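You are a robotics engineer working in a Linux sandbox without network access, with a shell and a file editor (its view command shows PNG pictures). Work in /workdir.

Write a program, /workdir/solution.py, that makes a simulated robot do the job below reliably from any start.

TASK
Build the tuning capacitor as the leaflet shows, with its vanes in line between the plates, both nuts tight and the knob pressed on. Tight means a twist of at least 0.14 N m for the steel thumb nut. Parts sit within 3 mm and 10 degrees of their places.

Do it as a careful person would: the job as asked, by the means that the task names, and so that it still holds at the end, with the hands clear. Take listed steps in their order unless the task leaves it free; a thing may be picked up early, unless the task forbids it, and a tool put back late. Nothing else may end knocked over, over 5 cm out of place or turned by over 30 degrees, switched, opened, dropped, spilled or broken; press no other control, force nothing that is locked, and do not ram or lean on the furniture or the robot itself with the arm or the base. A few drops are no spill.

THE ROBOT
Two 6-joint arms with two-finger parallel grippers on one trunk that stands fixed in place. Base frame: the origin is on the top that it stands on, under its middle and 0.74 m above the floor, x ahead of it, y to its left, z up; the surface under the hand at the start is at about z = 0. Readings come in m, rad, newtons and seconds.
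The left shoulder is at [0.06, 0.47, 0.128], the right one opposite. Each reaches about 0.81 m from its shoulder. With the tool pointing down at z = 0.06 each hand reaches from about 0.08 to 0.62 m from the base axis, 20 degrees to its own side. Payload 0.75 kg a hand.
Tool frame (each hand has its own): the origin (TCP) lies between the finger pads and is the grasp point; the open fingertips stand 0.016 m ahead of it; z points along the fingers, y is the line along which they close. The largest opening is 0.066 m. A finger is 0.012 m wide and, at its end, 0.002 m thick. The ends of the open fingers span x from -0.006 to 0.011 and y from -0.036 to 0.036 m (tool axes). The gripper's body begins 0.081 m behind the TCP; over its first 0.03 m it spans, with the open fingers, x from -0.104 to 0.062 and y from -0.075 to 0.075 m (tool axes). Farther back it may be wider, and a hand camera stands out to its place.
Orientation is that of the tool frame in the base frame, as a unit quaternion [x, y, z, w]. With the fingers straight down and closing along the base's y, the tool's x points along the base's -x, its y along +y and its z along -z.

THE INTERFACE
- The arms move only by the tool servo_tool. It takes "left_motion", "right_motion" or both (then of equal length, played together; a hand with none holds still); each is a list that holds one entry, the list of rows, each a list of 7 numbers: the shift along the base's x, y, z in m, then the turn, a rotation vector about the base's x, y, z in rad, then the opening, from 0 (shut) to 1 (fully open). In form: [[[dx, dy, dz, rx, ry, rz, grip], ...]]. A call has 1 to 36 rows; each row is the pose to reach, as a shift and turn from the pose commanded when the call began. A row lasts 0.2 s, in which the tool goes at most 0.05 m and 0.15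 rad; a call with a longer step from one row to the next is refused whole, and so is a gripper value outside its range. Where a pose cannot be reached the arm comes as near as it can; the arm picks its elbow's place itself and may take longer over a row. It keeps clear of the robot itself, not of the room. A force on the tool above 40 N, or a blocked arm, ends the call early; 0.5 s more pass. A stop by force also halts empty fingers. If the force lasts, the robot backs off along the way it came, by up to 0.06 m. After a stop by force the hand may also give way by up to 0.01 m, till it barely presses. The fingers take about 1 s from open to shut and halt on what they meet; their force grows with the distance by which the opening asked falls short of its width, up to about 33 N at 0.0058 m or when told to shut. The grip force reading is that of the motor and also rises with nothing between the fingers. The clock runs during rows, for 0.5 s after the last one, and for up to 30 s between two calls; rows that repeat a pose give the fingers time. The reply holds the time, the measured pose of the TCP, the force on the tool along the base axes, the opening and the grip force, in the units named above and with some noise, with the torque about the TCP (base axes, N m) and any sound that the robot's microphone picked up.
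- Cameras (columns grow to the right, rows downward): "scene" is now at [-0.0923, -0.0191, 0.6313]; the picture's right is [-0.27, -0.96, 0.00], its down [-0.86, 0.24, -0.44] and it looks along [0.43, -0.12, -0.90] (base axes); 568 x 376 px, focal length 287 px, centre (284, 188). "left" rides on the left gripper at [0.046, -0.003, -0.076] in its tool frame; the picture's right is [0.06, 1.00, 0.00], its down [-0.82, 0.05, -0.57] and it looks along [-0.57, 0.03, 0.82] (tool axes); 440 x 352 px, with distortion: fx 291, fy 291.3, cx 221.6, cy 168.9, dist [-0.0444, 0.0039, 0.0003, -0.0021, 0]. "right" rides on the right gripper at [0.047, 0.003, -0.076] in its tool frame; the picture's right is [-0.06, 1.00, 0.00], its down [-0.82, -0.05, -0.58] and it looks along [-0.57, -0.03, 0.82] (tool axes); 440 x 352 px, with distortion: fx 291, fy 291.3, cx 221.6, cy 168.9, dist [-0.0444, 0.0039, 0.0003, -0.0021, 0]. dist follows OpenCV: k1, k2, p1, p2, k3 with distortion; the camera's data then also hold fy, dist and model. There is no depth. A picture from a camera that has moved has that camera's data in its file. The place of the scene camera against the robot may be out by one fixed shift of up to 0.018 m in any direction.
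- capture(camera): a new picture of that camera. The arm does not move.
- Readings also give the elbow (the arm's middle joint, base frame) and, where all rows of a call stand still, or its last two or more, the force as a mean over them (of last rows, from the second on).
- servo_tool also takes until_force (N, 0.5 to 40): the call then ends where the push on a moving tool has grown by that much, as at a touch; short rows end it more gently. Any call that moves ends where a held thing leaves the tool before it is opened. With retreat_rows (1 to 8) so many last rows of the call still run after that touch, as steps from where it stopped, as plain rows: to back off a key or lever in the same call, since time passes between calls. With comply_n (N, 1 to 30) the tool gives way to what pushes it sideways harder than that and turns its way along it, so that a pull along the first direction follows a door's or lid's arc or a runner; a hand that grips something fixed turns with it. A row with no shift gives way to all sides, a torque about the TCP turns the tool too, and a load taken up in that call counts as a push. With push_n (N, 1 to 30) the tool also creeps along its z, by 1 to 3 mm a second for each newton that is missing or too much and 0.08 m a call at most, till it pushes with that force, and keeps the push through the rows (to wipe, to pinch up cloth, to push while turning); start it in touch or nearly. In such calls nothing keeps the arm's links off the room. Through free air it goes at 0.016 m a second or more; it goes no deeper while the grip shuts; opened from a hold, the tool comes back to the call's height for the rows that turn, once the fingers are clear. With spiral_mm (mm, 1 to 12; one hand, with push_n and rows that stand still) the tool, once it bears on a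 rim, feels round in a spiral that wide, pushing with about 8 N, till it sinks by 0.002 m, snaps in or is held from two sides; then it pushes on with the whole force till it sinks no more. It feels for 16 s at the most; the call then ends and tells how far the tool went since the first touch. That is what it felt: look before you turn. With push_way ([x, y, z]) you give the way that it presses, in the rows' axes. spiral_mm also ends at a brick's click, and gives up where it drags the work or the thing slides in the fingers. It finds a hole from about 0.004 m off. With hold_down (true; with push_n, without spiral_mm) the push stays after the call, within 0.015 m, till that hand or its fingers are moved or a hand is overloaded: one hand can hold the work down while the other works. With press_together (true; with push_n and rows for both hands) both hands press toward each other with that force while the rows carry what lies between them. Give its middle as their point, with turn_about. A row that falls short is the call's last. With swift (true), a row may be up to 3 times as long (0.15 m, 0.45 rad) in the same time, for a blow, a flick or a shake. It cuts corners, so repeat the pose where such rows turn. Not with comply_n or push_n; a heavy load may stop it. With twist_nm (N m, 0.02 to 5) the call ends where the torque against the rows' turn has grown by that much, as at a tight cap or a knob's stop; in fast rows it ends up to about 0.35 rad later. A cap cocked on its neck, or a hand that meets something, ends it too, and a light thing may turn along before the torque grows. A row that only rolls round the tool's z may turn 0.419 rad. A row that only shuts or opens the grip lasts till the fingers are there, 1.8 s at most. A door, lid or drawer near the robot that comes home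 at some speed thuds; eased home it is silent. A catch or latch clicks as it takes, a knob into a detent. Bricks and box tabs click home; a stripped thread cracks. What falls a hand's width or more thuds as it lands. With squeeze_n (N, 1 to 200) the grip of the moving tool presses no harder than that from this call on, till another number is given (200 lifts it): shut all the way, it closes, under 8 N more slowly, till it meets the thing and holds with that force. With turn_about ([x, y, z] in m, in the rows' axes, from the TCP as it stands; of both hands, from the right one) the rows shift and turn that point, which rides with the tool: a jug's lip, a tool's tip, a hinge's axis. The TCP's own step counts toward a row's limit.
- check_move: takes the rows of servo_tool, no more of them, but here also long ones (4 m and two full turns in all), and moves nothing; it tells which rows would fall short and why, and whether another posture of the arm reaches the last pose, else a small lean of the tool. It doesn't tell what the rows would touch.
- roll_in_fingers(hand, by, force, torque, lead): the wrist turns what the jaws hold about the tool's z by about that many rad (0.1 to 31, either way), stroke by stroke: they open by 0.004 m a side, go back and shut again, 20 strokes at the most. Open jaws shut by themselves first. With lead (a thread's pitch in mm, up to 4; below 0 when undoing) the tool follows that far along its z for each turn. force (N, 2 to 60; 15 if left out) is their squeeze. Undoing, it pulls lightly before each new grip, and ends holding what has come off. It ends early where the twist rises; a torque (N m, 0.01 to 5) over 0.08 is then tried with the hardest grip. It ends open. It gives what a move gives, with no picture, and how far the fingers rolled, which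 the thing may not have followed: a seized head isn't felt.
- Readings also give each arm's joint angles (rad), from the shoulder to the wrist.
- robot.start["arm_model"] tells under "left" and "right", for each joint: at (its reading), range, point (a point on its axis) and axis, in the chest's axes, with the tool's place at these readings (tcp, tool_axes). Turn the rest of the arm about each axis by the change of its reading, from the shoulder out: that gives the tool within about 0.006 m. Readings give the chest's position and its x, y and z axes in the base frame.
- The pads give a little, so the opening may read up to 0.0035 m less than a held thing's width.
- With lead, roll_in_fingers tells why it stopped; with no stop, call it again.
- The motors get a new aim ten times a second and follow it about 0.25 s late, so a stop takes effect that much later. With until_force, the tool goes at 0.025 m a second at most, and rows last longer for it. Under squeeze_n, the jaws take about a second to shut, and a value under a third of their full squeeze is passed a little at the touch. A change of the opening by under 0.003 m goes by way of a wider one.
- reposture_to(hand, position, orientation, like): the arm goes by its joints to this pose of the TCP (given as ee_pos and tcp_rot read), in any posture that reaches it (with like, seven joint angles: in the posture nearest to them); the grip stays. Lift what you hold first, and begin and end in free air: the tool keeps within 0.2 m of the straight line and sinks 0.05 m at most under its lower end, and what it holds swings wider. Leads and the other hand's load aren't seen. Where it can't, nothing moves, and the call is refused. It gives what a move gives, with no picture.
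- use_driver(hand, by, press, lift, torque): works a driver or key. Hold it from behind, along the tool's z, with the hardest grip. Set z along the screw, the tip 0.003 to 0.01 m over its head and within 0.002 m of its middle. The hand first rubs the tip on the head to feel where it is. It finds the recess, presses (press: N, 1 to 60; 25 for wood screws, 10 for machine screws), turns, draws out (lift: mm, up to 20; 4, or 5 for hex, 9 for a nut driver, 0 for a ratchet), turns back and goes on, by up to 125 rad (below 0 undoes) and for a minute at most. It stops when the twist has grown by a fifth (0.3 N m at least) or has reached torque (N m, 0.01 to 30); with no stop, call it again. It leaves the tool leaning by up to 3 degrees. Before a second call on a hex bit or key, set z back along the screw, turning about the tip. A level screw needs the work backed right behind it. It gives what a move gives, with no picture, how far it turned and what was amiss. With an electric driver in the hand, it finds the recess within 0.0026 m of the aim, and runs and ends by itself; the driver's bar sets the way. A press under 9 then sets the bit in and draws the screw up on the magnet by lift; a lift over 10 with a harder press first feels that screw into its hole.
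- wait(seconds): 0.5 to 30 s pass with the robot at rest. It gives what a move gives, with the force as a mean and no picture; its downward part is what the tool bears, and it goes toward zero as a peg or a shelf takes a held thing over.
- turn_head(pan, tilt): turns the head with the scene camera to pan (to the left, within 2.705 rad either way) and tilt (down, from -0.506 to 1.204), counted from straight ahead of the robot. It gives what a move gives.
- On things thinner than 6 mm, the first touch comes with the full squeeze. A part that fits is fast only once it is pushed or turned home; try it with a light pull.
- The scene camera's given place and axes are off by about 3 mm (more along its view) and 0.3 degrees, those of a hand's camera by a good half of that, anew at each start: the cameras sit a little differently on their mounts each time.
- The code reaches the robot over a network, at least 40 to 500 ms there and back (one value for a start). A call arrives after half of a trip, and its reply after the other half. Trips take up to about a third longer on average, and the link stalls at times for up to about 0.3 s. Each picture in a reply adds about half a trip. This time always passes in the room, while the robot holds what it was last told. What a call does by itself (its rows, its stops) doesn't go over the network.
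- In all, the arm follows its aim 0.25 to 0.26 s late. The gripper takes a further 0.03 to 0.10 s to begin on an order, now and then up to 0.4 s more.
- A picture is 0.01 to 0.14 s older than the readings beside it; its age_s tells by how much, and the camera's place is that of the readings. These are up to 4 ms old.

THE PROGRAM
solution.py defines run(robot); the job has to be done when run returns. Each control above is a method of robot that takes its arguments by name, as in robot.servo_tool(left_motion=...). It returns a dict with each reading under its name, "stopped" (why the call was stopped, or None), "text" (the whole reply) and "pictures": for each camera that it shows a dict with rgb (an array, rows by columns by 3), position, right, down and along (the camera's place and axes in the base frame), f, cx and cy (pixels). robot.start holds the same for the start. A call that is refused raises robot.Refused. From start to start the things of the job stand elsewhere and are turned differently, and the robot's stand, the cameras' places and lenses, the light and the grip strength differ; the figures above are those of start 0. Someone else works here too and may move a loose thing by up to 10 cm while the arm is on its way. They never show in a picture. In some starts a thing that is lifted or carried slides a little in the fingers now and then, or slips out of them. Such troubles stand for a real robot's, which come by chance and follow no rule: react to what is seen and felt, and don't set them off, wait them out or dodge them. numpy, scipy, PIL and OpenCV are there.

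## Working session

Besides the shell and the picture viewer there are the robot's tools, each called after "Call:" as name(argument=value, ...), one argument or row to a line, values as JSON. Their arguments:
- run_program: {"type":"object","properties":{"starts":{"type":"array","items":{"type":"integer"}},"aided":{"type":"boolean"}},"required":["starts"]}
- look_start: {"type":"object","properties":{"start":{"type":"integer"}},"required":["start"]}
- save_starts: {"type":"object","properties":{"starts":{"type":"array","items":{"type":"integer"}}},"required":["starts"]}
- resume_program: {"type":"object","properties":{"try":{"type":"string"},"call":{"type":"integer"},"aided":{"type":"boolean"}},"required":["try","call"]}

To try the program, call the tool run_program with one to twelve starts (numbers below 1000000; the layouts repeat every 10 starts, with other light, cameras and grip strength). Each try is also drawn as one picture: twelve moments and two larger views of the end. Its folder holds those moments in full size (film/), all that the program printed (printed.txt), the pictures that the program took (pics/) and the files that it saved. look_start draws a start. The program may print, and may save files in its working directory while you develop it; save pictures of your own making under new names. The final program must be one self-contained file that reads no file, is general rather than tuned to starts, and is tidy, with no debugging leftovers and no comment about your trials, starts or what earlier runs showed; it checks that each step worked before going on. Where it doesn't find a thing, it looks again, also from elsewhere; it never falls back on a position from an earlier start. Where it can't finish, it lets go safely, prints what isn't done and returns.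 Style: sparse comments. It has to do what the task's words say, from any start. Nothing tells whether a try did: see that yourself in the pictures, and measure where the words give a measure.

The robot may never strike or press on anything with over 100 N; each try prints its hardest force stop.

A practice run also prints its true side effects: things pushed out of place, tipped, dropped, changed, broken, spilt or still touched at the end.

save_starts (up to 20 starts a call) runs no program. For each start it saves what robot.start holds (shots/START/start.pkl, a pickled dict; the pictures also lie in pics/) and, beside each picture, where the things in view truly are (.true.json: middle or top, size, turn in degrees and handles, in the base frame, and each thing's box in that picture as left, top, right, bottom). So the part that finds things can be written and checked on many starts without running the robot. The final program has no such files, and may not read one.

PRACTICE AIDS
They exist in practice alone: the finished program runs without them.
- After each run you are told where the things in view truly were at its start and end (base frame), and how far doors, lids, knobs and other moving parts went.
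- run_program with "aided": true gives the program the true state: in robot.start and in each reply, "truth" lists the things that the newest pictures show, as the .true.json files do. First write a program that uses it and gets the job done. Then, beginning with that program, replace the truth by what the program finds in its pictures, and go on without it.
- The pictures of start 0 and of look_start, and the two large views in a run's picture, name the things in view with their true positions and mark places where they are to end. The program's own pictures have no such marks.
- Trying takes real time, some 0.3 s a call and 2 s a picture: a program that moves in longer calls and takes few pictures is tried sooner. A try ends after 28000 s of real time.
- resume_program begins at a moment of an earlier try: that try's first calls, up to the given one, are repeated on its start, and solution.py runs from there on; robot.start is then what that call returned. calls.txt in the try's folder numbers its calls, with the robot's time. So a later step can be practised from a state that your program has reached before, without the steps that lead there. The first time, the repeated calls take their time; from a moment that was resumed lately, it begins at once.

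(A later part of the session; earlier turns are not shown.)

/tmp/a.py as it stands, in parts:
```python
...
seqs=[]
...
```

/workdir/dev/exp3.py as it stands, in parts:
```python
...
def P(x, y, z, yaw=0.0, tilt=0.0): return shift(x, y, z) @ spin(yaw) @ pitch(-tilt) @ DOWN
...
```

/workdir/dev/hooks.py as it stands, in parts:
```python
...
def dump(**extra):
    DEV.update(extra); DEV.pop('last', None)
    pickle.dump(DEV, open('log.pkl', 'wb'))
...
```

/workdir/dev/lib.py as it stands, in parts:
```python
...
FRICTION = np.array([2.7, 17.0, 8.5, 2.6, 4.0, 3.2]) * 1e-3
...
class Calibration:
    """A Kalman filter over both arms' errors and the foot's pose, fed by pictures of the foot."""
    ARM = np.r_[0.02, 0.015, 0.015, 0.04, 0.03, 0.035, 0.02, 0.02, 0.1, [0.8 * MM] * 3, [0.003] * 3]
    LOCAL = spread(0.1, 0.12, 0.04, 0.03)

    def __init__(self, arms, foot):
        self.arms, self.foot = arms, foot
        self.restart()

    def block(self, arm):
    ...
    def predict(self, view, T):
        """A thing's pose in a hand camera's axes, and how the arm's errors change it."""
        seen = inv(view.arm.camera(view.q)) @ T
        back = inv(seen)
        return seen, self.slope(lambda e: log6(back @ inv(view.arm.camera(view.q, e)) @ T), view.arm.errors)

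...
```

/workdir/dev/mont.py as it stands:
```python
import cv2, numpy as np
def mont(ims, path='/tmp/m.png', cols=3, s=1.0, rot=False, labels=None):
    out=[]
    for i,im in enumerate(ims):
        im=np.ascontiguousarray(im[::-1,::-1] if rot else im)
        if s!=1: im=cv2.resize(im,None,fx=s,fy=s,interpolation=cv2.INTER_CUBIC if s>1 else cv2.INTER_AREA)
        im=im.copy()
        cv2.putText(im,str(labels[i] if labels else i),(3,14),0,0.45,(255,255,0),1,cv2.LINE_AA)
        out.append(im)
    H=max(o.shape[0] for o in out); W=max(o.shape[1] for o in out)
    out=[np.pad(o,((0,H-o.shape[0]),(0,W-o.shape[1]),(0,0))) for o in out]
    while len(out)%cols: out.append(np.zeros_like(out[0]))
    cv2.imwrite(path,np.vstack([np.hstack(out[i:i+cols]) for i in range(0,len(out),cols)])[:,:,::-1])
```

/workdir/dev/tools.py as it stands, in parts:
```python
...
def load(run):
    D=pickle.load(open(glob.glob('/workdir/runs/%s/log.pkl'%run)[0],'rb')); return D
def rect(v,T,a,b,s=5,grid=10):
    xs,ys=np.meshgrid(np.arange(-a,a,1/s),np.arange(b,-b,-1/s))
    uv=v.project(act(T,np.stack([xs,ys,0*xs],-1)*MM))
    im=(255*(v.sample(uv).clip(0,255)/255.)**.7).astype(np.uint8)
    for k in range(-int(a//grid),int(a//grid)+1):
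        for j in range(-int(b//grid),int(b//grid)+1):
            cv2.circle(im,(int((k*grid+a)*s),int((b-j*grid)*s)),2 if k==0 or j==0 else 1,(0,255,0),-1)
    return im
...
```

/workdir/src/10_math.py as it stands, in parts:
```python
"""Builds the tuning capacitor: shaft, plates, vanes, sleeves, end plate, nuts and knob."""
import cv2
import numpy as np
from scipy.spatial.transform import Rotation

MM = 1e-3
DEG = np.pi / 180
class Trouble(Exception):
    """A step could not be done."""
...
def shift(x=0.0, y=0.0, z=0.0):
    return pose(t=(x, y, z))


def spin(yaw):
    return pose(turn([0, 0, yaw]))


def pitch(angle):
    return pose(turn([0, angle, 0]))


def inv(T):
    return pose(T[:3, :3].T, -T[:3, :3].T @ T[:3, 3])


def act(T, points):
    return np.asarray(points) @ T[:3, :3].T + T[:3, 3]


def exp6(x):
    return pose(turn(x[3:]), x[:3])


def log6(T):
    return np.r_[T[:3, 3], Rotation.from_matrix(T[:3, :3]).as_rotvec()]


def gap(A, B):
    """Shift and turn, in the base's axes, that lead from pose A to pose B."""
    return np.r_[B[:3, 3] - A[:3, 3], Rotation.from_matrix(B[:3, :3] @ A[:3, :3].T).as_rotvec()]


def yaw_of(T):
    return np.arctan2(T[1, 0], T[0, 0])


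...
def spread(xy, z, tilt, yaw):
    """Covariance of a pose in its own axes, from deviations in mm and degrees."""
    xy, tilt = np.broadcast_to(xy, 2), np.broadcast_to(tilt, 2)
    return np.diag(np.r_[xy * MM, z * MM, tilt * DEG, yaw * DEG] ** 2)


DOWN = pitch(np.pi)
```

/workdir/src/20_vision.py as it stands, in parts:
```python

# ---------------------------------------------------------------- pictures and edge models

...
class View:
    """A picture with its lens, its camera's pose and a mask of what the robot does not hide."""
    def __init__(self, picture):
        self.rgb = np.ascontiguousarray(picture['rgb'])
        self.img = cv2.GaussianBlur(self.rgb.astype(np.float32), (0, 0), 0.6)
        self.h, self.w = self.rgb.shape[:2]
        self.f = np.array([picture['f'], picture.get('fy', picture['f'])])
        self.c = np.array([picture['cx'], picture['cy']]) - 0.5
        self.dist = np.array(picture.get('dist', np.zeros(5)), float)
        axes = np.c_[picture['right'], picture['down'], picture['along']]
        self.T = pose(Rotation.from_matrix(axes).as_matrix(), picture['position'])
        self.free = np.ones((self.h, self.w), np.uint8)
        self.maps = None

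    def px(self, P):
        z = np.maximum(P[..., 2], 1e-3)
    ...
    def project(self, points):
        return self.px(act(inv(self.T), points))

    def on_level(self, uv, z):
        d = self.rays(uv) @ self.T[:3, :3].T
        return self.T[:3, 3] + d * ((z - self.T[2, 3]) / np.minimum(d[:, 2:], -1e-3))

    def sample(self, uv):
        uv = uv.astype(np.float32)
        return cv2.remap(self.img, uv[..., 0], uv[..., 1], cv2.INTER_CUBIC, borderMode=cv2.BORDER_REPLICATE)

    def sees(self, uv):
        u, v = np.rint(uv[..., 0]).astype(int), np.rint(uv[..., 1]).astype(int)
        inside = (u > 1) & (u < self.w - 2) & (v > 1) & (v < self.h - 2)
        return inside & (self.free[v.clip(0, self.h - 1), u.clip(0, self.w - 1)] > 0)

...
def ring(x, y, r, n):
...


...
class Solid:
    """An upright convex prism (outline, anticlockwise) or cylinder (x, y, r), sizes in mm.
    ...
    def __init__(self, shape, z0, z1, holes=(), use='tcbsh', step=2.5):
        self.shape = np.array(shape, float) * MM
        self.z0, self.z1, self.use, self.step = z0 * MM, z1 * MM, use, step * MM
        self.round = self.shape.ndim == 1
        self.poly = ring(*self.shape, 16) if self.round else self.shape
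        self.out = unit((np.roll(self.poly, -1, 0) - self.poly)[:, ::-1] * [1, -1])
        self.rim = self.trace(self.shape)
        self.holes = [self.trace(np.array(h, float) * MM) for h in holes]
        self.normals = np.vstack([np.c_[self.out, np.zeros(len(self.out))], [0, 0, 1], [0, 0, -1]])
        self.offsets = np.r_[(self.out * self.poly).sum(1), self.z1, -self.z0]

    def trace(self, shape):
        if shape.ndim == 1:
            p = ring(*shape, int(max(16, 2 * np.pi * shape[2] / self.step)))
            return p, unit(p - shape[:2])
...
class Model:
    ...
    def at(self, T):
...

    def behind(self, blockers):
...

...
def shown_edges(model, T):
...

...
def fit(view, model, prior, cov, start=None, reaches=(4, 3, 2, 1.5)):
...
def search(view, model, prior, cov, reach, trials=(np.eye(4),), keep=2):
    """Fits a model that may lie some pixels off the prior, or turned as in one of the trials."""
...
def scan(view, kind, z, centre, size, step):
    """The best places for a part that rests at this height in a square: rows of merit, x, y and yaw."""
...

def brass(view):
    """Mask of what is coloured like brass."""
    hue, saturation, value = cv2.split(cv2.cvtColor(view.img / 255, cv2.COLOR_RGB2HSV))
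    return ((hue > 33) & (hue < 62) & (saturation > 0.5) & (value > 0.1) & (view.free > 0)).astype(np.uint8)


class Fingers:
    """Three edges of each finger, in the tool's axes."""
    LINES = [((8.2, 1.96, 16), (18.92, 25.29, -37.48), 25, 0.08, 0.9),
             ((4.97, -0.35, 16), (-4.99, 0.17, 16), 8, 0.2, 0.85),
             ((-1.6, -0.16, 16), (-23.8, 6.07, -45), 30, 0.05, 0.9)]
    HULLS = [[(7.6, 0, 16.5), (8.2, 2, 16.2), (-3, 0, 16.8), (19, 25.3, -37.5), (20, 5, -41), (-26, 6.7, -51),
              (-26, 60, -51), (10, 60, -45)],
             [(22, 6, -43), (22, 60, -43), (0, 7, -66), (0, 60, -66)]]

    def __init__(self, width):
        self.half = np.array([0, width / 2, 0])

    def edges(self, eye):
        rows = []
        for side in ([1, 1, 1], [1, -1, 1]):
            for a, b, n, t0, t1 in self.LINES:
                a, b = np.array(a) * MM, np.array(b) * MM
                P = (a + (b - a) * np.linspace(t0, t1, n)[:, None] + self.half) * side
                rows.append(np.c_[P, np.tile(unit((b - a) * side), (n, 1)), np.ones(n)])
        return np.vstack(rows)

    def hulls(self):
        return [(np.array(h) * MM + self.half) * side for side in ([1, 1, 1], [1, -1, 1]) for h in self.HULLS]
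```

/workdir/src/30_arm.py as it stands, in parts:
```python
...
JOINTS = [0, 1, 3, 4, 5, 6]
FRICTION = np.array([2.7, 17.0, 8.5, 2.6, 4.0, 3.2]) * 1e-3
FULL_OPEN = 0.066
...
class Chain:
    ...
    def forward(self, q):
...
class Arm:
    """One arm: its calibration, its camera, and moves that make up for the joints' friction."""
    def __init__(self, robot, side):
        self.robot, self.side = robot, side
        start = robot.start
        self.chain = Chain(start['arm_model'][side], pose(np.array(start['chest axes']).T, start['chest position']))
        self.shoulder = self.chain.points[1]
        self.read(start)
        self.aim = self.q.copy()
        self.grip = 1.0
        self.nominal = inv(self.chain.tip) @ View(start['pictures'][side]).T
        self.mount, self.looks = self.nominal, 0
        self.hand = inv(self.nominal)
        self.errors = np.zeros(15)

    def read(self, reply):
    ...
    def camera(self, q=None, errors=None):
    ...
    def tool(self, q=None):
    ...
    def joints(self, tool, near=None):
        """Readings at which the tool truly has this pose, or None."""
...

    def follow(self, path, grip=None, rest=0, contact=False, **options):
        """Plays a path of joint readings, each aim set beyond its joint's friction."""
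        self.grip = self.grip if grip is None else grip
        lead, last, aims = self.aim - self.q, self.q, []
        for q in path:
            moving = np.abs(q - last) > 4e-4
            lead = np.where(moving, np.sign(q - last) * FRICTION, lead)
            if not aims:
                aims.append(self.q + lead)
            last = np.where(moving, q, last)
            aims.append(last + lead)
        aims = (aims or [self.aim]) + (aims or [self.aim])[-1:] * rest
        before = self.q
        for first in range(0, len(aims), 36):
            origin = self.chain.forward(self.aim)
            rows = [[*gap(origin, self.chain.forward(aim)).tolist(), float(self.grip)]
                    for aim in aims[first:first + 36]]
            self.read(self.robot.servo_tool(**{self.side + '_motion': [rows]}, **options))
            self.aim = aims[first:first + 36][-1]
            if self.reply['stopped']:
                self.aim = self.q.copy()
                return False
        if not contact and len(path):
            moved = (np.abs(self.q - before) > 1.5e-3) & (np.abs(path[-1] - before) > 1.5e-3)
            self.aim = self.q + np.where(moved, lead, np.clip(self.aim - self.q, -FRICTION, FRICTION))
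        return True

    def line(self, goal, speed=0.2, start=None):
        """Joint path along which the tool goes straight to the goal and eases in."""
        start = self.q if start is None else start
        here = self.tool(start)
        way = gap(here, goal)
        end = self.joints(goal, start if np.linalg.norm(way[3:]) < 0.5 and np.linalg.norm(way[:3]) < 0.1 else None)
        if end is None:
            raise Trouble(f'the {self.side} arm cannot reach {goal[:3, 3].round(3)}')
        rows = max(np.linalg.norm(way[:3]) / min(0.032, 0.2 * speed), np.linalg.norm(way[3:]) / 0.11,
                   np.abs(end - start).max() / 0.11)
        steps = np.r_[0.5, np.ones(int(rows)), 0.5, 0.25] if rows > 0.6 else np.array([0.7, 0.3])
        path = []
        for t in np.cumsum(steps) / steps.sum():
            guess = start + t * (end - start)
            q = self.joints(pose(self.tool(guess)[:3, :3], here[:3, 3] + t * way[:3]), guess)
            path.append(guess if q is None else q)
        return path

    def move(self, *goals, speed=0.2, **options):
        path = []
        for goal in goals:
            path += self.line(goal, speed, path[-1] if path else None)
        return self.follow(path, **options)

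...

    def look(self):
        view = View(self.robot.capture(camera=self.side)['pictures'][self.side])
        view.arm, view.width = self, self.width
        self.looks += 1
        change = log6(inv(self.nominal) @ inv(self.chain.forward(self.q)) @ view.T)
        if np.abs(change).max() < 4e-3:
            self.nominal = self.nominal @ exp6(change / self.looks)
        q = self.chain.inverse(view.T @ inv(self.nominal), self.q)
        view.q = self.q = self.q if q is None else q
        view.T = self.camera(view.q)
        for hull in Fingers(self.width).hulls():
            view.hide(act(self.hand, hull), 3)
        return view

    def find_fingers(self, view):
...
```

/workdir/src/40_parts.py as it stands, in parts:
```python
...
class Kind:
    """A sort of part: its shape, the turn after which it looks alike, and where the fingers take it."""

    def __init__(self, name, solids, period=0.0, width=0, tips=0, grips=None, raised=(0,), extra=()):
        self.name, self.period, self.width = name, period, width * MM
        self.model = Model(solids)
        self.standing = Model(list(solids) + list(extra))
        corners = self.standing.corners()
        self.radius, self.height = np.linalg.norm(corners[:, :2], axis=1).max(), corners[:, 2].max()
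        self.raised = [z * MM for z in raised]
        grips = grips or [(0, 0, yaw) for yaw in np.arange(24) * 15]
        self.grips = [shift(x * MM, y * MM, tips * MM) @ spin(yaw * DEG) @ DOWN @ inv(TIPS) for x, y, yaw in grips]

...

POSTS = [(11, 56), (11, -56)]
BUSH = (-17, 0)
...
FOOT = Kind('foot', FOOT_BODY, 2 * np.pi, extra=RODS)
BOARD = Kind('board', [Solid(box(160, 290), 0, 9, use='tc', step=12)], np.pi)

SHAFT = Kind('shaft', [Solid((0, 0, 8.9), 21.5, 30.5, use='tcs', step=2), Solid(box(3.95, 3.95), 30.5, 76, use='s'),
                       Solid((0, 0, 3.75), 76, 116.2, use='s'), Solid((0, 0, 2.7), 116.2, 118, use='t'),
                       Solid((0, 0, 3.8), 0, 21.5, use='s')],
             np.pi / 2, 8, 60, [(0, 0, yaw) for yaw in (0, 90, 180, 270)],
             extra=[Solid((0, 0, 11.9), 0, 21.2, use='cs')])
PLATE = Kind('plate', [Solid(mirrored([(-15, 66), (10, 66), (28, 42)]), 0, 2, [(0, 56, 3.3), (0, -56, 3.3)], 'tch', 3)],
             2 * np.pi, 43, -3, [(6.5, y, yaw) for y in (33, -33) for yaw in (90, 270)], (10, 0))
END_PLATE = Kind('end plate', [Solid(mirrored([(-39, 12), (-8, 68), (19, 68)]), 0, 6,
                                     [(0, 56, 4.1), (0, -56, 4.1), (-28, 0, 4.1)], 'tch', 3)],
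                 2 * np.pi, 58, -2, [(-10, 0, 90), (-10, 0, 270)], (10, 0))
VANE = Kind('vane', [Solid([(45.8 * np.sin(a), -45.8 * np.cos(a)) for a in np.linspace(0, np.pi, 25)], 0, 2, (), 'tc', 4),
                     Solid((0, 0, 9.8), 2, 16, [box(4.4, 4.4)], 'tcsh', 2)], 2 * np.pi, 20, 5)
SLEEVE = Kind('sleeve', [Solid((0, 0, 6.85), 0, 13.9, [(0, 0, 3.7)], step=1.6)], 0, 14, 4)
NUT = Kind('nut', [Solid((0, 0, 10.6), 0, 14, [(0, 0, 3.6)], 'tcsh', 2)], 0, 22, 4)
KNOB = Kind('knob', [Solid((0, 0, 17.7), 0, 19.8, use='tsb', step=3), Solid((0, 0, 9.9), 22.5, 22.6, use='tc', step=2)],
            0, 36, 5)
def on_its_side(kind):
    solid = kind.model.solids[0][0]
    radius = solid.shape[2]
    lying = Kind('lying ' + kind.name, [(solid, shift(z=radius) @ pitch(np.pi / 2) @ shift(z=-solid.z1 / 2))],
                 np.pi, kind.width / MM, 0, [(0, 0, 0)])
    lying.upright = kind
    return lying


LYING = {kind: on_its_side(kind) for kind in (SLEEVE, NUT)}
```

```bash
cd /workdir && sed -i '/^for j in range(6)/,$d' /tmp/a.py && cat >> /tmp/a.py <<'E'
np.set_printoptions(precision=0)
for S in seqs[:1]:
    for y,s,run,dq,L in S: print((y+s*FRICTION*(run>.006))*1e3,s*(run>.006),int(np.linalg.norm(dq[:5])*1e3))
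E
python3 /tmp/a.py
```

```text
[ -2. -10. -19.   6.  15.  -2.] [-1. -1.  1.  0.  1. -1.] 1741
[ -2.   5. -18.   6.  23.   0.] [ 1.  1. -1. -1.  1. -1.] 1193
[  8.  10. -14. -23.  23.   2.] [ 1.  1. -1. -1.  1.  1.] 512
[   4.   85. -147.  -10.  138.    2.] [-1.  1. -1.  1.  1. -1.] 261
[  18.   79. -164.  -48.  170.   43.] [ 1. -1.  1.  1. -1.  1.] 1662
[  20.   87. -157.  -51.  156.   41.] [ 1.  1. -1. -1.  1.  1.] 1203
[  20.   90. -164.  -52.  163.   39.] [-1.  1. -1.  0.  1. -1.] 89
[  22.  109. -171.  -48.  169.   38.] [ 0. -0.  1. -0. -1.  0.] 10
[  17.  111. -177.  -52.  175.   42.] [ 0. -0.  1.  0. -1. -0.] 9
[  20.  100. -180.  -51.  177.   40.] [-1. -1.  1. -0. -1. -1.] 20
[  21.  116. -176.  -56.  170.   42.] [-0. -0.  0.  0. -0. -0.] 7
[  19.   82. -166.  -54.  164.   38.] [ 0.  0. -1.  0.  1.  0.] 17
[  17.   97. -167.  -45.  165.   37.] [ 1. -1.  1. -0. -1.  1.] 61
[  15.   76. -174.  -49.  167.   35.] [ 0.  0.  0. -0. -0.  0.] 5
[  21.   73. -158.  -57.  160.   42.] [-0.  0. -0.  0.  0. -0.] 5
[  19.   76. -162.  -56.  165.   43.] [-1.  0.  0.  0. -0. -1.] 38
[  17.  110. -170.  -49.  164.   41.] [-0. -0. -1. -0.  0. -0.] 13
[  15.  111. -170.  -48.  167.   31.] [ 0. -0.  1. -0. -0.  0.] 18
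[  17.   87. -159.  -49.  159.   38.] [ 1.  1. -1. -0.  1.  1.] 183
[  17.   83. -153.  -54.  152.   44.] [ 0.  1. -1.  0.  0. -0.] 13
[  20.   75. -160.  -53.  161.   41.] [-0.  0. -0.  0.  0. -0.] 8
[  19.  103. -180.  -48.  172.   40.] [-1. -1.  1. -0. -1. -0.] 161
[  19.  103. -178.  -47.  174.   37.] [-0. -1.  1. -0. -1.  0.] 17
[  15.  120. -172.  -51.  174.   41.] [ 0.  0. -0. -0. -0. -0.] 4
[  20.   95. -165.  -55.  165.   40.] [ 1. -1.  1.  0. -0.  1.] 38
[  23.   88. -163.  -56.  165.   44.] [-0.  1. -1.  0.  1. -0.] 19
[  20.   94. -164.  -55.  165.   45.] [ 0.  1. -0.  0.  0. -0.] 8
[  16.   91. -169.  -50.  166.   38.] [-1.  1. -1. -0.  1. -1.] 71
[  13.   71. -156.  -50.  160.   34.] [ 0.  0. -0. -0.  0.  0.] 7
[  23.   77. -162.  -51.  163.   36.] [-0.  0. -0. -0.  0.  0.] 5
[  17.   91. -182.  -51.  178.   41.] [-1. -1.  1.  0. -1. -1.] 899
[  11.   73. -175.  -44.  181.   32.] [-1. -1.  1. -0. -1. -1.] 696
[  11.   69. -163.  -45.  178.   31.] [ 1.  1.  1. -0. -1.  1.] 185
[  28.   77. -183.  -66.  193.   49.] [ 1. -1. -1.  0.  1.  1.] 210
[  34.   94. -193.  -77.  198.   59.] [-0.  1. -1.  1.  0.  1.] 81
[  37.  100. -187.  -80.  200.   59.] [ 1. -0.  1. -1. -1.  1.] 682
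[  38.  121. -213.  -84.  232.   71.] [-1. -0. -1.  1. -1. -1.] 778
[  41.   99. -217.  -93.  242.   70.] [-1.  0. -1.  0.  1.  1.] 447
[  49.  116. -214.  -99.  232.   86.] [ 1. -1.  1.  1. -1. -1.] 1244
[  39.  116. -240.  -91.  240.   69.] [ 1. -1.  0. -1.  1.  1.] 1229
```

```bash
cd /workdir && python3 - <<'E'
p='/workdir/src/30_arm.py'; s=open(p).read()
a=s.index('    def follow('); b=s.index('    def line(')
s=s[:a]+'''    def rows(self, aims):
        origin = self.chain.forward(self.aim)
        return [[*gap(origin, self.chain.forward(aim)).tolist(), float(self.grip)] for aim in aims]

    def follow(self, path, grip=None, rest=0, contact=False, **options):
        """Plays a path of joint readings, each aim set beyond its joint's friction."""
        self.grip = self.grip if grip is None else float(np.clip(grip / FULL_OPEN, 0, 1))
        before, last, lead, aims = self.q, self.q, np.zeros(6), []
        for q in path:
            moving = np.abs(q - last) > np.where(lead == 0, 0.5 * SCATTER, np.where((q - last) * lead > 0, 0, SCATTER))
            lead = np.where(moving, np.sign(q - last) * FRICTION, lead)
            aims = aims or [before + lead]
            last = np.where(moving, q, last)
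            aims.append(last + lead)
        aims = aims or [before]
        aims += aims[-1:] * rest
        for first in range(0, len(aims), 36):
            chunk = aims[first:first + 36]
            self.read(self.robot.servo_tool(**{self.side + '_motion': [self.rows(chunk)]}, **options))
            self.aim = chunk[-1]
            if self.reply['stopped']:
                self.aim = self.q.copy()
                return False
        if not contact:
            late = np.where(lead == 0, 0, self.q - last)
            usual = late.clip(-3 * SCATTER, 3 * SCATTER)
            trust = min(0.9, 0.3 + np.linalg.norm((last - before)[:5]))
            self.aim = self.aim + trust * usual + 0.8 * (late - usual)
        return True

    def can(self, path):
        """Whether the robot would follow this path without falling short."""
        picks = np.linspace(0, len(path) - 1, min(len(path), 30)).round().astype(int)
        rows = self.rows([path[i] for i in picks])
        return 'short' not in self.robot.check_move(**{self.side + '_motion': [rows]})['text']

'''+s[b:]
a=s.index('    def move('); b=s.index('    def look(')
s=s[:a]+'''    def route(self, goals, speed=0.2):
        path = []
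        for goal in goals:
            path += self.line(goal, speed, path[-1] if path else None)
        return path

    def move(self, *goals, speed=0.2, **options):
        return self.follow(self.route(goals, speed), **options)

    def miss(self, goal, points):
        """The largest sideways miss among these points of the tool."""
        return np.linalg.norm((act(self.tool(), points) - act(goal, points))[:, :2], axis=1).max()

    def settle(self, goal, points, within, tries=5):
        for _ in range(tries):
            if self.miss(goal, points) < within and abs(self.tool()[2, 3] - goal[2, 3]) < 1.5 * MM:
                break
            self.move(goal, speed=0.06)

    def jaws(self, width, **options):
        self.follow([], grip=width, **options)

'''+s[b:]
s=s.replace("FRICTION = np.array([2.7, 17.0, 8.5, 2.6, 4.0, 3.2]) * 1e-3","FRICTION = np.array([2.5, 16.0, 8.5, 2.5, 3.8, 2.5]) * 1e-3\nSCATTER = np.array([1.0, 2.0, 3.0, 1.5, 2.5, 1.5]) * 1e-3")
s=s.replace("        self.grip = 1.0\n","        self.grip = 1.0\n        self.held = None\n        self.balance = np.ones(3, np.float32)\n")
s=s.replace("        view.arm, view.width = self, self.width\n","        view.arm, view.width, view.balance = self, self.width, self.balance\n")
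s=s.replace('''        view.T = self.camera(view.q)
        for hull''','''        view.T = self.camera(view.q)
        for hull''')
s+='''

def hand_hulls(width):
    """Convex pieces of the hand, in the tool's axes."""
    def slab(x0, x1, y0, y1, z):
        return [(x, y, z) for x in (x0, x1) for y in (y0, y1)]
    h = width / 2 / MM
    finger = np.array(slab(-3.5, 8, h, h + 2.2, 16.5) + slab(-28, 24, h + 5, h + 27, -42)
                      + slab(-30, 28, h + 6, h + 29, -58) + slab(-23, 20, h + 6, h + 29, -80))
    boxes = [(-28, 24, 78, -77, -110), (20, 62, 9, -73, -96), (-40, 30, 36, -86, -200), (-116, -40, 33, -95, -150)]
    pieces = [finger, finger * [1, -1, 1]] + [slab(a, b, -y, y, z0) + slab(a, b, -y, y, z1) for a, b, y, z0, z1 in boxes]
    return [np.array(p) * MM for p in pieces]


@lru_cache(maxsize=None)
def hand_shape(millimetres):
    hulls = hand_hulls(millimetres * MM)
    return np.vstack(hulls), [np.unique(ConvexHull(h).equations.round(6), axis=0) for h in hulls]


class Room:
    """Known obstacles, as solids with their poses."""

    def __init__(self, solids):
        self.solids = [(s, inv(T)) for s, T in solids]
        self.cloud = np.vstack([act(T, s.cloud) for s, T in solids])

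    def clearance(self, tool, width):
        corners, pieces = hand_shape(round(width / MM))
        corners = act(tool, corners)
        low = corners[corners[:, 2] < 0.15]
        least = min(0.03, corners[:, 2].min())
        for s, back in self.solids if len(low) else ():
            least = min(least, (act(back, low) @ s.normals.T - s.offsets).max(1).min())
        cloud = act(inv(tool), self.cloud[self.cloud[:, 2] > corners[:, 2].min() - 0.03])
        cloud = cloud[np.linalg.norm(cloud[:, :2], axis=1) < 0.2]
        for planes in pieces if len(cloud) else ():
            least = min(least, (cloud @ planes[:, :3].T + planes[:, 3]).max(1).min())
        return least
'''
open(p,'w').write(s)

p='/workdir/src/10_math.py'; s=open(p).read()
s=s.replace("import cv2\nimport numpy as np\n","from functools import lru_cache\n\nimport cv2\nimport numpy as np\nfrom scipy.spatial import ConvexHull\n")
s=s.replace('''DOWN = pitch(np.pi)
''','''def apart(A, B):
    return np.linalg.norm(A[:2, 3] - B[:2, 3])


DOWN = pitch(np.pi)


def pointing_down(x, y, z, yaw=0.0, lean=0.0):
    """A tool pose whose camera looks along the yaw."""
    return shift(x, y, z) @ spin(yaw) @ pitch(-lean) @ DOWN
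''')
open(p,'w').write(s)

p='/workdir/src/20_vision.py'; s=open(p).read()
s=s.replace('''        self.offsets = np.r_[(self.out * self.poly).sum(1), self.z1, -self.z0]
''','''        self.offsets = np.r_[(self.out * self.poly).sum(1), self.z1, -self.z0]
        rim = self.rim[0][::2] if self.round else np.vstack([self.rim[0], self.poly])
        levels = np.linspace(self.z1, self.z0, int((self.z1 - self.z0) / 0.008) + 1)
        self.cloud = np.vstack([np.c_[rim, np.full(len(rim), z)] for z in levels])
''')
s=s.replace('''        self.maps = None

    def px(''','''        self.balance = np.ones(3, np.float32)
        self.maps = None

    def px(''')
a=s.index('def brass('); b=s.index('class Fingers')
s=s[:a]+'''def tinted(view, tint):
    """Mask of the pixels whose hue and saturation lie within these bounds."""
    hue, saturation, value = cv2.split(cv2.cvtColor(view.img * view.balance / 255, cv2.COLOR_RGB2HSV))
    inside = (hue > tint[0]) & (hue < tint[1]) & (saturation > tint[2]) & (saturation < tint[3])
    return (inside & (value > 0.08) & (view.free > 0)).astype(np.uint8)


def blobs(view, tint, z, least, most):
    """Where patches of this tint lie, if they are at height z and their area in square mm suits."""
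    mask = cv2.morphologyEx(tinted(view, tint), cv2.MORPH_CLOSE, np.ones((3, 3), np.uint8))
    count, _, stats, middles = cv2.connectedComponentsWithStats(mask)
    if count < 2:
        return np.zeros((0, 3))
    places = view.on_level(middles[1:], z)
    area = stats[1:, 4] * (act(inv(view.T), places)[:, 2] / view.f[0] / MM) ** 2
    return places[(area > least) & (area < most)]


'''+s[b:]
open(p,'w').write(s)

p='/workdir/src/40_parts.py'; s=open(p).read()
s=s.replace("raised=(0,), extra=()):\n        self.name, self.period, self.width = name, period, width * MM","raised=(0,), extra=(), tint=None):\n        self.name, self.period, self.width, self.tint = name, period, width * MM, tint\n        self.upright = self")
s=s.replace("extra=[Solid((0, 0, 11.9), 0, 21.2, use='cs')])","extra=[HOLDER], tint=WOOD)")
s=s.replace("SHAFT = Kind(","HOLDER = Solid((0, 0, 11.9), 0, 21.2, use='cs')\nSHAFT = Kind(")
s=s.replace("0, 14, 4)\nNUT","0, 14, 4, tint=BRASS)\nNUT")
s=s.replace("np.pi, kind.width / MM, 0, [(0, 0, 0)])","np.pi, kind.width / MM, 0, [(0, 0, 0)], tint=kind.tint)")
s=s.replace("POSTS = [(11, 56)","BRASS, WOOD = (32, 58, 0.47, 1.0), (27, 37, 0.33, 0.58)\nPOSTS = [(11, 56)")
open(p,'w').write(s)
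E
cat > src/50_world.py <<'E'


# ---------------------------------------------------------------- calibration

class Calibration:
    """A Kalman filter over both arms' errors and the foot's pose, fed by pictures of the foot."""
    ARM = np.r_[0.015, 0.012, 0.012, 0.04, 0.035, 0.035, 0.015, 0.015, 0.1, [0.8 * MM] * 3, [0.003] * 3]
    LOCAL = spread(0.1, 0.12, 0.04, 0.03)

    def __init__(self, arms, foot):
        self.arms, self.foot = arms, foot
        self.restart()

    def block(self, arm):
        first = 15 * self.arms.index(arm)
        return slice(first, first + 15)

    def restart(self):
        self.P = np.diag(np.r_[self.ARM, self.ARM, np.zeros(6)] ** 2)
        self.P[30:, 30:] = spread(12, 0.3, 0.03, 2)

    def predict(self, view, T):
        """A thing's pose in a hand camera's axes, and how the arm's errors change it."""
        arm = view.arm
        seen = inv(arm.camera(view.q)) @ T
        slope = [log6(inv(seen) @ inv(arm.camera(view.q, arm.errors + d)) @ T) / 1e-5 for d in 1e-5 * np.eye(15)]
        return seen, np.stack(slope, 1)

    def loosen(self, xy, yaw):
        self.P[30:, 30:] += spread(xy, 0, 0, yaw)

    def update(self, view, model, rough=False):
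        prior, slope = self.predict(view, self.foot)
        J = np.zeros((6, 36))
        J[:, self.block(view.arm)], J[:, 30:] = slope, np.eye(6)
        S = J @ self.P @ J.T + self.LOCAL
        trials = [inv(prior) @ search(view, FOOT.model, prior, S, 45).T] if rough else [np.eye(4)]
        found = search(view, model, prior, S, 6, trials)
        good = found.score > 0.45 and found.count > 30 and found.cost < 60
        if good:
            gain = self.P @ J.T @ np.linalg.inv(S)
            step = gain @ log6(inv(prior) @ found.T)
            self.P -= gain @ (S - found.cov) @ gain.T
            for arm in self.arms:
                arm.errors = arm.errors + step[self.block(arm)]
            self.foot = self.foot @ exp6(step[30:])
            block = self.block(view.arm)
            self.P[block, block] += np.diag((0.003 * self.ARM) ** 2)
        view.T = view.arm.camera(view.q)
        return good


# ---------------------------------------------------------------- what lies on the bench

class Item:
    """A part with its pose and that pose's covariance."""

    def __init__(self, kind, T, cov, score=0.0):
        self.kind, self.T, self.cov, self.score = kind, T, cov, score

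    def solids(self):
        return self.kind.model.at(self.T)

    def covers(self, point, margin):
        local = act(inv(self.T), [*point[:2], self.T[2, 3]])[:2]
        hull = cv2.convexHull(np.float32(self.kind.standing.corners()[:, :2]))
        return cv2.pointPolygonTest(hull, (float(local[0]), float(local[1])), True) > -margin


class Bench:
    """Finds the foot, the board and the loose parts, and keeps track of what has been built."""
    CEILING = 0.152
    WORK = 0.41
    KINDS = [PLATE, END_PLATE, VANE, KNOB, NUT, SHAFT, SLEEVE]

    def __init__(self, robot):
        self.robot = robot
        self.arms = [Arm(robot, 'left'), Arm(robot, 'right')]
        self.items, self.built, self.fixtures = [], [], []
        self.board = self.calibration = None

    @property
    def foot(self):
        return self.calibration.foot

    def assembly(self):
        return FOOT.standing.at(self.foot) + [s for item in self.built for s in item.kind.model.at(self.foot @ item.T)]

    def room(self, without=None):
        loose = [s for item in self.items if item is not without for s in item.solids()]
        return Room(BOARD.model.at(self.board) + self.assembly() + self.fixtures + loose)

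    def beyond_board(self, points):
        local = np.abs(act(inv(self.board), np.c_[np.atleast_2d(points)[:, :2], np.zeros(len(np.atleast_2d(points)))]))
        return (local[:, :2] - BOARD.model.corners()[:, :2].max(0)).max(1)

    def grounds(self, point, margin=0.0):
        """The heights of what may be under this point."""
        out = self.beyond_board(point)[0]
        return [z for z, possible in ((BOARD.height, out < margin), (0.0, out >= -margin)) if possible]

    # moves

    def lifted(self, arm, tool):
        points = hand_shape(66)[0]
        if arm.held:
            points = np.vstack([points, act(arm.held.T, arm.held.kind.model.corners())])
        return shift(z=max(0.0, self.CEILING - act(tool, points)[:, 2].min())) @ tool

    def way(self, arm, goal):
        stops = [self.lifted(arm, arm.tool()), self.lifted(arm, goal), goal]
        return [T for T, before in zip(stops, [arm.tool()] + stops)
                if T is goal or np.abs(gap(before, T)).max() > 3 * MM]

    def travel(self, arm, goal, **options):
        """Goes to a pose over the top of everything, with the other arm out of the way."""
        for other in self.arms:
            if other is not arm:
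                self.park(other)
        self.go(arm, *self.way(arm, goal), **options)

    def go(self, arm, *goals, **options):
        if not arm.move(*goals, **options):
            raise Trouble(f'the {arm.side} arm was stopped: {arm.reply["stopped"]}')

    def park(self, arm):
        side = np.sign(arm.shoulder[1])
        goal = pointing_down(arm.shoulder[0] + 0.17, arm.shoulder[1] - 0.09 * side, 0.25, -0.5 * side)
        if np.linalg.norm(gap(arm.tool(), goal)[:3]) > 0.03:
            self.go(arm, *self.way(arm, goal))

    # the first look

    def overview(self):
        for arm in self.arms:
            self.park(arm)
        return View(self.robot.capture(camera='scene')['pictures']['scene'])

    def find_foot(self):
        for pan, tilt in ((-0.15, 1.15), (0.35, 1.0), (-0.6, 1.0)):
            self.robot.turn_head(pan=pan, tilt=tilt)
            view = self.overview()
            rows = np.vstack([scan(view, FOOT, BOARD.height, (x, y), 0.25, 3 * MM)
                              for x in (0.15, 0.4) for y in (-0.25, 0, 0.25)])
            for _, x, y, yaw in rows[np.argsort(-rows[:, 0])[:3]]:
                prior = inv(view.T) @ shift(x, y, BOARD.height) @ spin(yaw)
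                found = fit(view, FOOT.standing, prior, spread(5, 10, 0.3, 3), reaches=(3, 2, 1.5, 1.5))
                if found.score > 0.7:
                    T = view.T @ found.T
                    return shift(T[0, 3], T[1, 3], BOARD.height) @ spin(yaw_of(T))
        raise Trouble('the foot is nowhere to be seen')

    def calibrate(self):
        for arm in self.arms:
            self.park(arm)
            for turn_by in (0.0, 0.6, -0.6):
                if turn_by or arm.width < 0.06:
                    self.go(arm, arm.tool() @ spin(turn_by), grip=FULL_OPEN, rest=4)
                if arm.find_fingers(arm.look()):
                    break
        self.calibration = Calibration(self.arms, self.find_foot())
        views = []
        for arm in self.arms:
            toward = self.foot[:2, 3] - arm.shoulder[:2]
            heading, side = np.arctan2(toward[1], toward[0]), np.sign(arm.shoulder[1])
            for yaw, back, z, lean in ((0.3, 0.09, 0.2, 0), (1.3, 0.07, 0.17, 0), (-1.3, 0.08, 0.17, 0),
                                       (-0.2, 0.15, 0.175, 0.35), (0, 0.045, 0.165, 0)):
                yaw = heading + side * yaw
                goal = pointing_down(*(self.foot[:2, 3] - back * np.array([np.cos(yaw), np.sin(yaw)])), z, yaw, lean)
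                while arm.joints(goal) is None or arm.joints(goal)[2] < 0.7:
                    goal[:2, 3] -= 0.02 * toward
                self.travel(arm, goal)
                views.append(arm.look())
                self.calibration.update(views[-1], FOOT.standing, rough=True)
        self.calibration.restart()
        good = [view.arm for view in views if self.calibration.update(view, FOOT.standing)]
        if any(good.count(arm) < 3 for arm in self.arms):
            raise Trouble('the hand cameras do not show the foot well enough')
        return views

    def foot_model(self):
        return FOOT.standing.behind([s for item in self.built for s in item.kind.model.at(item.T)])

    def scene(self):
        """A picture of the scene camera, its place corrected by where it shows the foot."""
        view = self.overview()
        found = search(view, self.foot_model(), inv(view.T) @ self.foot, spread(12, 10, 0.15, 0.7), 14)
        if found.score > 0.5:
            view.T = self.foot @ inv(found.T)
        if self.board is None:
            self.find_board(view)
        view.balance = self.white_balance([view])
        return view

    def find_board(self, view):
        prior = inv(view.T) @ self.foot @ shift(z=-BOARD.height)
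        found = search(view, BOARD.model, prior, spread(40, 0.5, 0.1, 3), 30, [spin(a * DEG) for a in (0, -4, 4, 90)])
        if found.score < 0.6:
            raise Trouble('the board under the foot is not to be seen')
        T = view.T @ found.T
        self.board = shift(T[0, 3], T[1, 3]) @ spin(yaw_of(T))

    def white_balance(self, views):
        """Colour gains that make the board grey."""
        grid = np.stack(np.meshgrid(*[np.linspace(-0.95, 0.95, 40)] * 2, [1.0]), -1).reshape(-1, 3)
        points = act(self.board, grid * BOARD.model.corners().max(0))
        points = points[np.linalg.norm(points[:, :2] - self.foot[:2, 3], axis=1) > 0.11]
        colours = np.vstack([view.sample(uv[None])[0][view.sees(uv)] for view in views for uv in [view.project(points)]])
        shares = np.median(colours / colours.mean(1, keepdims=True).clip(1), 0)
        return np.float32(1 / shares)

    # loose parts

    def taken(self, point, others):
        foot = Item(FOOT, self.foot, None)
        return foot.covers(point, 0) or any(item.covers(point, 3 * MM) for item in others)

    def spot(self, view, kind, centre, radius, raised=None):
        """Parts of one kind that a picture shows within a circle."""
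        far = view.T[2, 3] > 0.45
        step = (2.5 if kind.radius > 0.03 else 1.5) * MM * (1 if far else 0.65)
        if kind.tint:
            places = blobs(view, kind.tint, 0.018 if kind is SHAFT else 0.012, 25, 900)
            places = [p[:2] for p in places if np.linalg.norm(p[:2] - centre) < radius]
            if far and kind is SLEEVE:
                return [self.guess(view, kind, p) for p in places]
            tiles = [(p, 0.024) for p in places]
        else:
            count = int(2 * radius / 0.15) + 1
            size = 2 * radius / count
            offsets = (np.arange(count) + 0.5) * size - radius
            tiles = [(centre + (x, y), size) for x in offsets for y in offsets if np.hypot(x, y) < radius + size / 2]
        found = []
        for place, size in tiles:
            if not far and not view.sees(view.project(np.c_[ring(*place, size / 3, 8), np.zeros(8)])).any():
                continue
            for form in [kind] + ([LYING[kind]] if kind in LYING and not far else []):
                for z in [g + r for g in self.grounds(place, size / 2) for r in raised or kind.raised[:1]]:
                    for merit, x, y, yaw in scan(view, form, z, place, size, step)[:1 if kind.tint else 3]:
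                        if merit > 0.3 and any(abs(z - g - r) < MM for g in self.grounds(np.array([x, y]), 6 * MM)
                                               for r in kind.raised):
                            found.append(self.judge(view, form, shift(x, y, z) @ spin(yaw), far))
        least = 0.3 if kind is SHAFT else 0.8 if far else 0.55
        kept = []
        for item in sorted(found, key=lambda item: -item.score):
            if item.score > least and not any(apart(item.T, other.T) < 1.3 * kind.width / 2 + 4 * MM for other in kept):
                kept.append(item)
        return kept

    def guess(self, view, kind, place):
        z = self.grounds(place)[0]
        point = view.on_level(view.project(np.r_[place, 0.012]), z + kind.height / 2)[0]
        return Item(kind, shift(point[0], point[1], z), spread(3, 1, 0.2, 0.1), 0.5)

    def judge(self, view, kind, T, far):
        cov = spread(3, 1.0, 0.8 if kind is SHAFT else 0.25, 6 if kind.period else 0.1)
        found = fit(view, kind.standing, inv(view.T) @ T, cov, reaches=(2, 1.5, 1.5) if far else (3, 2, 1.5, 1.5))
        shown = found.count / max(1, len(shown_edges(kind.standing, found.T)))
        return Item(kind, view.T @ found.T, cov, found.score * min(1, shown / 0.6))

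    def survey(self):
        view = self.scene()
        self.items = []
        for kind in self.KINDS:
            for item in self.spot(view, kind, self.foot[:2, 3], self.WORK):
                if not self.taken(item.T[:2, 3], self.items):
                    self.items.append(item)
E
cat > /tmp/a.py <<'E'
exec(open('/workdir/dev/tools.py').read())
import time,json
for s in range(0,20):
    st=pickle.load(open(f'shots/{s}/start.pkl','rb'))
    class Rb:
        start=st
        def turn_head(self,**k): pass
    b=Bench(Rb()); b.overview=lambda: View(st['pictures']['scene'])
    t=time.time(); F=b.find_foot(); t1=time.time()-t
    b.calibration=Calibration(b.arms,shift(.191,-.064,.009)); b.survey()
    print(s,'%.0fs %.0fs'%(t1,time.time()-t-t1),F[:2,3]*1e3,b.board[:2,3]*1e3,{k.name:sum(i.kind is k for i in b.items) for k in b.KINDS},*['%s(%d,%d,%.2f)'%(i.kind.name,*i.T[:2,3]*1e3,i.score) for i in b.items if i.kind in(SHAFT,NUT,KNOB)])
E
python3 /tmp/a.py
```

```text
Still running in the background as job /tmp/bash_jobs.1000/fe45bf014c16 (pid 2266).
```

```bash
cat /tmp/bash_jobs.1000/fe45bf014c16/stdout /tmp/bash_jobs.1000/fe45bf014c16/stderr; top -bn1 | head -12
```

```text
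0 4s 14s [199.46 -57.3 ] [216.14 -64.95] {'plate': 4, 'end plate': 1, 'vane': 3, 'knob': 1, 'nut': 4, 'shaft': 2, 'sleeve': 8} knob(94,-119,1.00) nut(94,-54,1.00) nut(94,6,1.00) nut(483,-177,0.86) nut(532,-50,0.84) shaft(323,-190,0.75) shaft(486,-62,0.66)
1 4s 15s [192.27 -71.28] [216.3  -64.14] {'plate': 4, 'end plate': 1, 'vane': 3, 'knob': 1, 'nut': 8, 'shaft': 4, 'sleeve': 5} knob(95,-119,1.00) nut(94,5,1.00) nut(94,-54,1.00) nut(459,-172,0.89) nut(463,155,0.87) nut(474,134,0.87) nut(596,179,0.84) nut(511,-26,0.83) nut(321,-188,0.82) shaft(62,-182,0.53) shaft(463,65,0.53) shaft(42,-287,0.44) shaft(97,-230,0.35)
2 4s 20s [201.66 -65.26] [216.26 -65.93] {'plate': 4, 'end plate': 1, 'vane': 3, 'knob': 1, 'nut': 5, 'shaft': 3, 'sleeve': 6} knob(95,-119,0.96) nut(89,-42,1.00) nut(94,5,1.00) nut(532,77,0.88) nut(542,-126,0.83) nut(468,-245,0.81) shaft(317,-187,0.81) shaft(42,-278,0.36) shaft(40,-202,0.35)
3 5s 24s [185.4  -52.19] [218.33 -64.28] {'plate': 4, 'end plate': 1, 'vane': 4, 'knob': 1, 'nut': 8, 'shaft': 3, 'sleeve': 8} knob(95,-119,1.00) nut(94,-53,1.00) nut(103,-6,1.00) nut(571,80,0.90) nut(547,-61,0.89) nut(472,-204,0.86) nut(538,-79,0.84) nut(527,32,0.84) nut(522,122,0.84) shaft(323,-190,0.69) shaft(494,-92,0.63) shaft(391,-236,0.41)
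4 6s 26s [198.81 -69.91] [216.08 -64.95] {'plate': 4, 'end plate': 1, 'vane': 3, 'knob': 1, 'nut': 5, 'shaft': 1, 'sleeve': 7} knob(95,-119,1.00) nut(108,15,1.00) nut(92,-41,1.00) nut(454,-196,0.89) nut(463,114,0.89) nut(525,-202,0.83) shaft(319,-188,0.72)
5 8s 30s [180.39 -61.99] [216.03 -64.46] {'plate': 4, 'end plate': 1, 'vane': 3, 'knob': 1, 'nut': 3, 'shaft': 2, 'sleeve': 7} knob(103,-127,0.99) nut(94,6,1.00) nut(94,-53,1.00) nut(493,-264,0.81) shaft(318,-188,0.76) shaft(36,-230,0.45)
6 9s 27s [200.89 -65.39] [216.14 -64.72] {'plate': 4, 'end plate': 1, 'vane': 3, 'knob': 1, 'nut': 4, 'shaft': 2, 'sleeve': 7} knob(95,-119,0.98) nut(94,5,1.00) nut(94,-53,1.00) nut(491,-159,0.86) nut(393,-233,0.83) shaft(317,-188,0.74) shaft(496,-44,0.63)
7 7s 25s [180.04 -61.08] [216.56 -63.89] {'plate': 4, 'end plate': 1, 'vane': 3, 'knob': 1, 'nut': 3, 'shaft': 3, 'sleeve': 7} knob(95,-119,1.00) nut(104,13,1.00) nut(94,-54,1.00) nut(454,-227,0.85) shaft(318,-186,0.77) shaft(396,-29,0.45) shaft(110,-244,0.32)
8 6s 26s [206.28 -68.19] [216.34 -66.07] {'plate': 5, 'end plate': 1, 'vane': 3, 'knob': 1, 'nut': 5, 'shaft': 2, 'sleeve': 8} knob(95,-119,0.96) nut(94,5,1.00) nut(94,-53,1.00) nut(443,-236,0.86) nut(502,-114,0.83) nut(510,-95,0.83) shaft(323,-188,0.77) shaft(458,-84,0.65)
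9 5s 23s [186.85 -52.79] [216.17 -64.76] {'plate': 4, 'end plate': 1, 'vane': 3, 'knob': 1, 'nut': 4, 'shaft': 4, 'sleeve': 5} knob(94,-119,0.98) nut(94,-53,1.00) nut(94,6,1.00) nut(482,-199,0.85) nut(555,-55,0.81) shaft(326,-192,0.88) shaft(36,-134,0.52) shaft(39,-174,0.45) shaft(35,-236,0.40)
10 6s 18s [191.32 -52.72] [216.14 -63.84] {'plate': 4, 'end plate': 1, 'vane': 3, 'knob': 1, 'nut': 3, 'shaft': 2, 'sleeve': 8} knob(94,-119,1.00) nut(94,6,1.00) nut(94,-53,1.00) nut(484,-177,0.90) shaft(320,-188,0.76) shaft(284,277,0.34)
11 5s 23s [189.9 -55.2] [216.35 -64.36] {'plate': 4, 'end plate': 1, 'vane': 3, 'knob': 1, 'nut': 7, 'shaft': 7, 'sleeve': 6} knob(95,-119,1.00) nut(94,5,1.00) nut(94,-54,1.00) nut(517,30,0.87) nut(458,-172,0.86) nut(482,66,0.86) nut(505,-45,0.84) nut(517,102,0.83) shaft(327,-191,0.76) shaft(465,-55,0.61) shaft(61,-122,0.53) shaft(62,-184,0.46) shaft(62,181,0.41) shaft(67,-298,0.35) shaft(96,-230,0.31)
12 5s 21s [199.45 -59.86] [216.21 -64.6 ] {'plate': 4, 'end plate': 1, 'vane': 4, 'knob': 1, 'nut': 5, 'shaft': 4, 'sleeve': 6} knob(94,-119,1.00) nut(89,-42,1.00) nut(94,6,1.00) nut(468,-246,0.89) nut(565,-55,0.81) nut(532,77,0.81) shaft(328,-192,0.86) shaft(230,299,0.49) shaft(42,-279,0.39) shaft(40,-200,0.36)
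13 8s 24s [192.14 -76.92] [216.31 -64.68] {'plate': 4, 'end plate': 1, 'vane': 4, 'knob': 1, 'nut': 6, 'shaft': 3, 'sleeve': 7} knob(94,-119,1.00) nut(103,-6,1.00) nut(94,-54,1.00) nut(546,-213,0.86) nut(576,146,0.85) nut(538,-83,0.84) nut(546,-65,0.83) shaft(327,-191,0.90) shaft(340,-207,0.58) shaft(65,-290,0.37)
14 8s 28s [200.92 -59.86] [216.2  -64.49] {'plate': 4, 'end plate': 1, 'vane': 4, 'knob': 1, 'nut': 4, 'shaft': 4, 'sleeve': 6} knob(94,-119,1.00) nut(92,-40,1.00) nut(108,15,0.98) nut(455,-197,0.86) nut(535,72,0.84) shaft(325,-190,0.84) shaft(459,-73,0.49) shaft(43,-210,0.45) shaft(42,-240,0.43)
15 7s 27s [186.79 -60.86] [216.94 -64.23] {'plate': 4, 'end plate': 1, 'vane': 3, 'knob': 1, 'nut': 4, 'shaft': 0, 'sleeve': 8} knob(102,-127,1.00) nut(94,6,1.00) nut(94,-53,1.00) nut(497,-267,0.89) nut(331,-192,0.87)
16 6s 25s [192.86 -58.41] [216.34 -65.18] {'plate': 4, 'end plate': 1, 'vane': 3, 'knob': 1, 'nut': 3, 'shaft': 2, 'sleeve': 7} knob(94,-118,1.00) nut(94,6,1.00) nut(94,-53,1.00) nut(492,-159,0.84) shaft(327,-192,0.90) shaft(41,-137,0.43)
17 7s 24s [189.18 -74.51] [216.14 -64.82] {'plate': 4, 'end plate': 1, 'vane': 3, 'knob': 1, 'nut': 4, 'shaft': 3, 'sleeve': 6} knob(94,-119,1.00) nut(94,-53,1.00) nut(104,13,1.00) nut(455,-229,0.87) nut(329,-192,0.80) shaft(460,-102,0.66) shaft(394,-41,0.61) shaft(264,-171,0.33)
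18 6s 22s [180.44 -56.03] [216.73 -64.09] {'plate': 4, 'end plate': 1, 'vane': 3, 'knob': 1, 'nut': 4, 'shaft': 1, 'sleeve': 8} knob(95,-119,0.96) nut(94,6,1.00) nut(94,-53,1.00) nut(441,-237,0.83) nut(497,-116,0.83) shaft(326,-191,0.78)
19 6s 23s [179.65 -70.92] [216.48 -63.09] {'plate': 4, 'end plate': 1, 'vane': 3, 'knob': 1, 'nut': 3, 'shaft': 1, 'sleeve': 8} knob(95,-119,0.96) nut(94,6,1.00) nut(94,-53,1.00) nut(479,-200,0.83) shaft(317,-187,0.75)
top - 18:53:45 up  1:17,  0 users,  load average: 0.93, 0.90, 0.56
Tasks: 79 total, 1 running, 78 sleep, 0 d-sleep, 0 stopped, 0 zombie
%Cpu(s):  0.0 us,  0.0 sy,  0.0 ni, 97.6 id,  0.0 wa,  0.0 hi,  0.0 si,  2.4 st 
MiB Mem :   3984.8 total,   3626.9 free,    284.6 used,    292.8 buff/cache     
MiB Swap:      0.0 total,      0.0 free,      0.0 used.   3700.2 avail Mem 

  PID USER      PR  NI    VIRT    RES    SHR S  %CPU  %MEM     TIME+ COMMAND
    1 root      10 -10   65560  13112  10180 S   0.0   0.3   0:15.69 process_a+
    2 root      20   0       0      0      0 S   0.0   0.0   0:00.00 kthreadd
    3 root      20   0       0      0      0 S   0.0   0.0   0:00.00 pool_work+
    4 root       0 -20       0      0      0 I   0.0   0.0   0:00.00 kworker/R+
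    5 root       0 -20       0      0      0 I   0.0   0.0   0:00.00 kworker/R+
```

```bash
cd /workdir && cat > /tmp/a.py <<'E'
exec(open('/workdir/dev/tools.py').read())
vs=[]
for s in [2,5,8,12,15,0,7,13]:
    st=pickle.load(open(f'shots/{s}/start.pkl','rb'))
    class Rb: start=st
    b=Bench(Rb()); b.overview=lambda: View(st['pictures']['scene'])
    b.calibration=Calibration(b.arms,shift(.191,-.064,.009)); v=b.scene(); vs.append(v)
    if s==2: pickle.dump(b.board,open('/tmp/board.pkl','wb'))
pickle.dump(vs,open('/tmp/vs.pkl','wb'))
T=shift(.41,-.091,0)@pitch(-np.arctan2(.265,.19))
mont([rect(v,T@shift(.16)@spin(-np.pi/2),260,200,1.5,20) for v in vs[:4]],cols=2)
E
python3 /tmp/a.py
```

```text
(no output)
```

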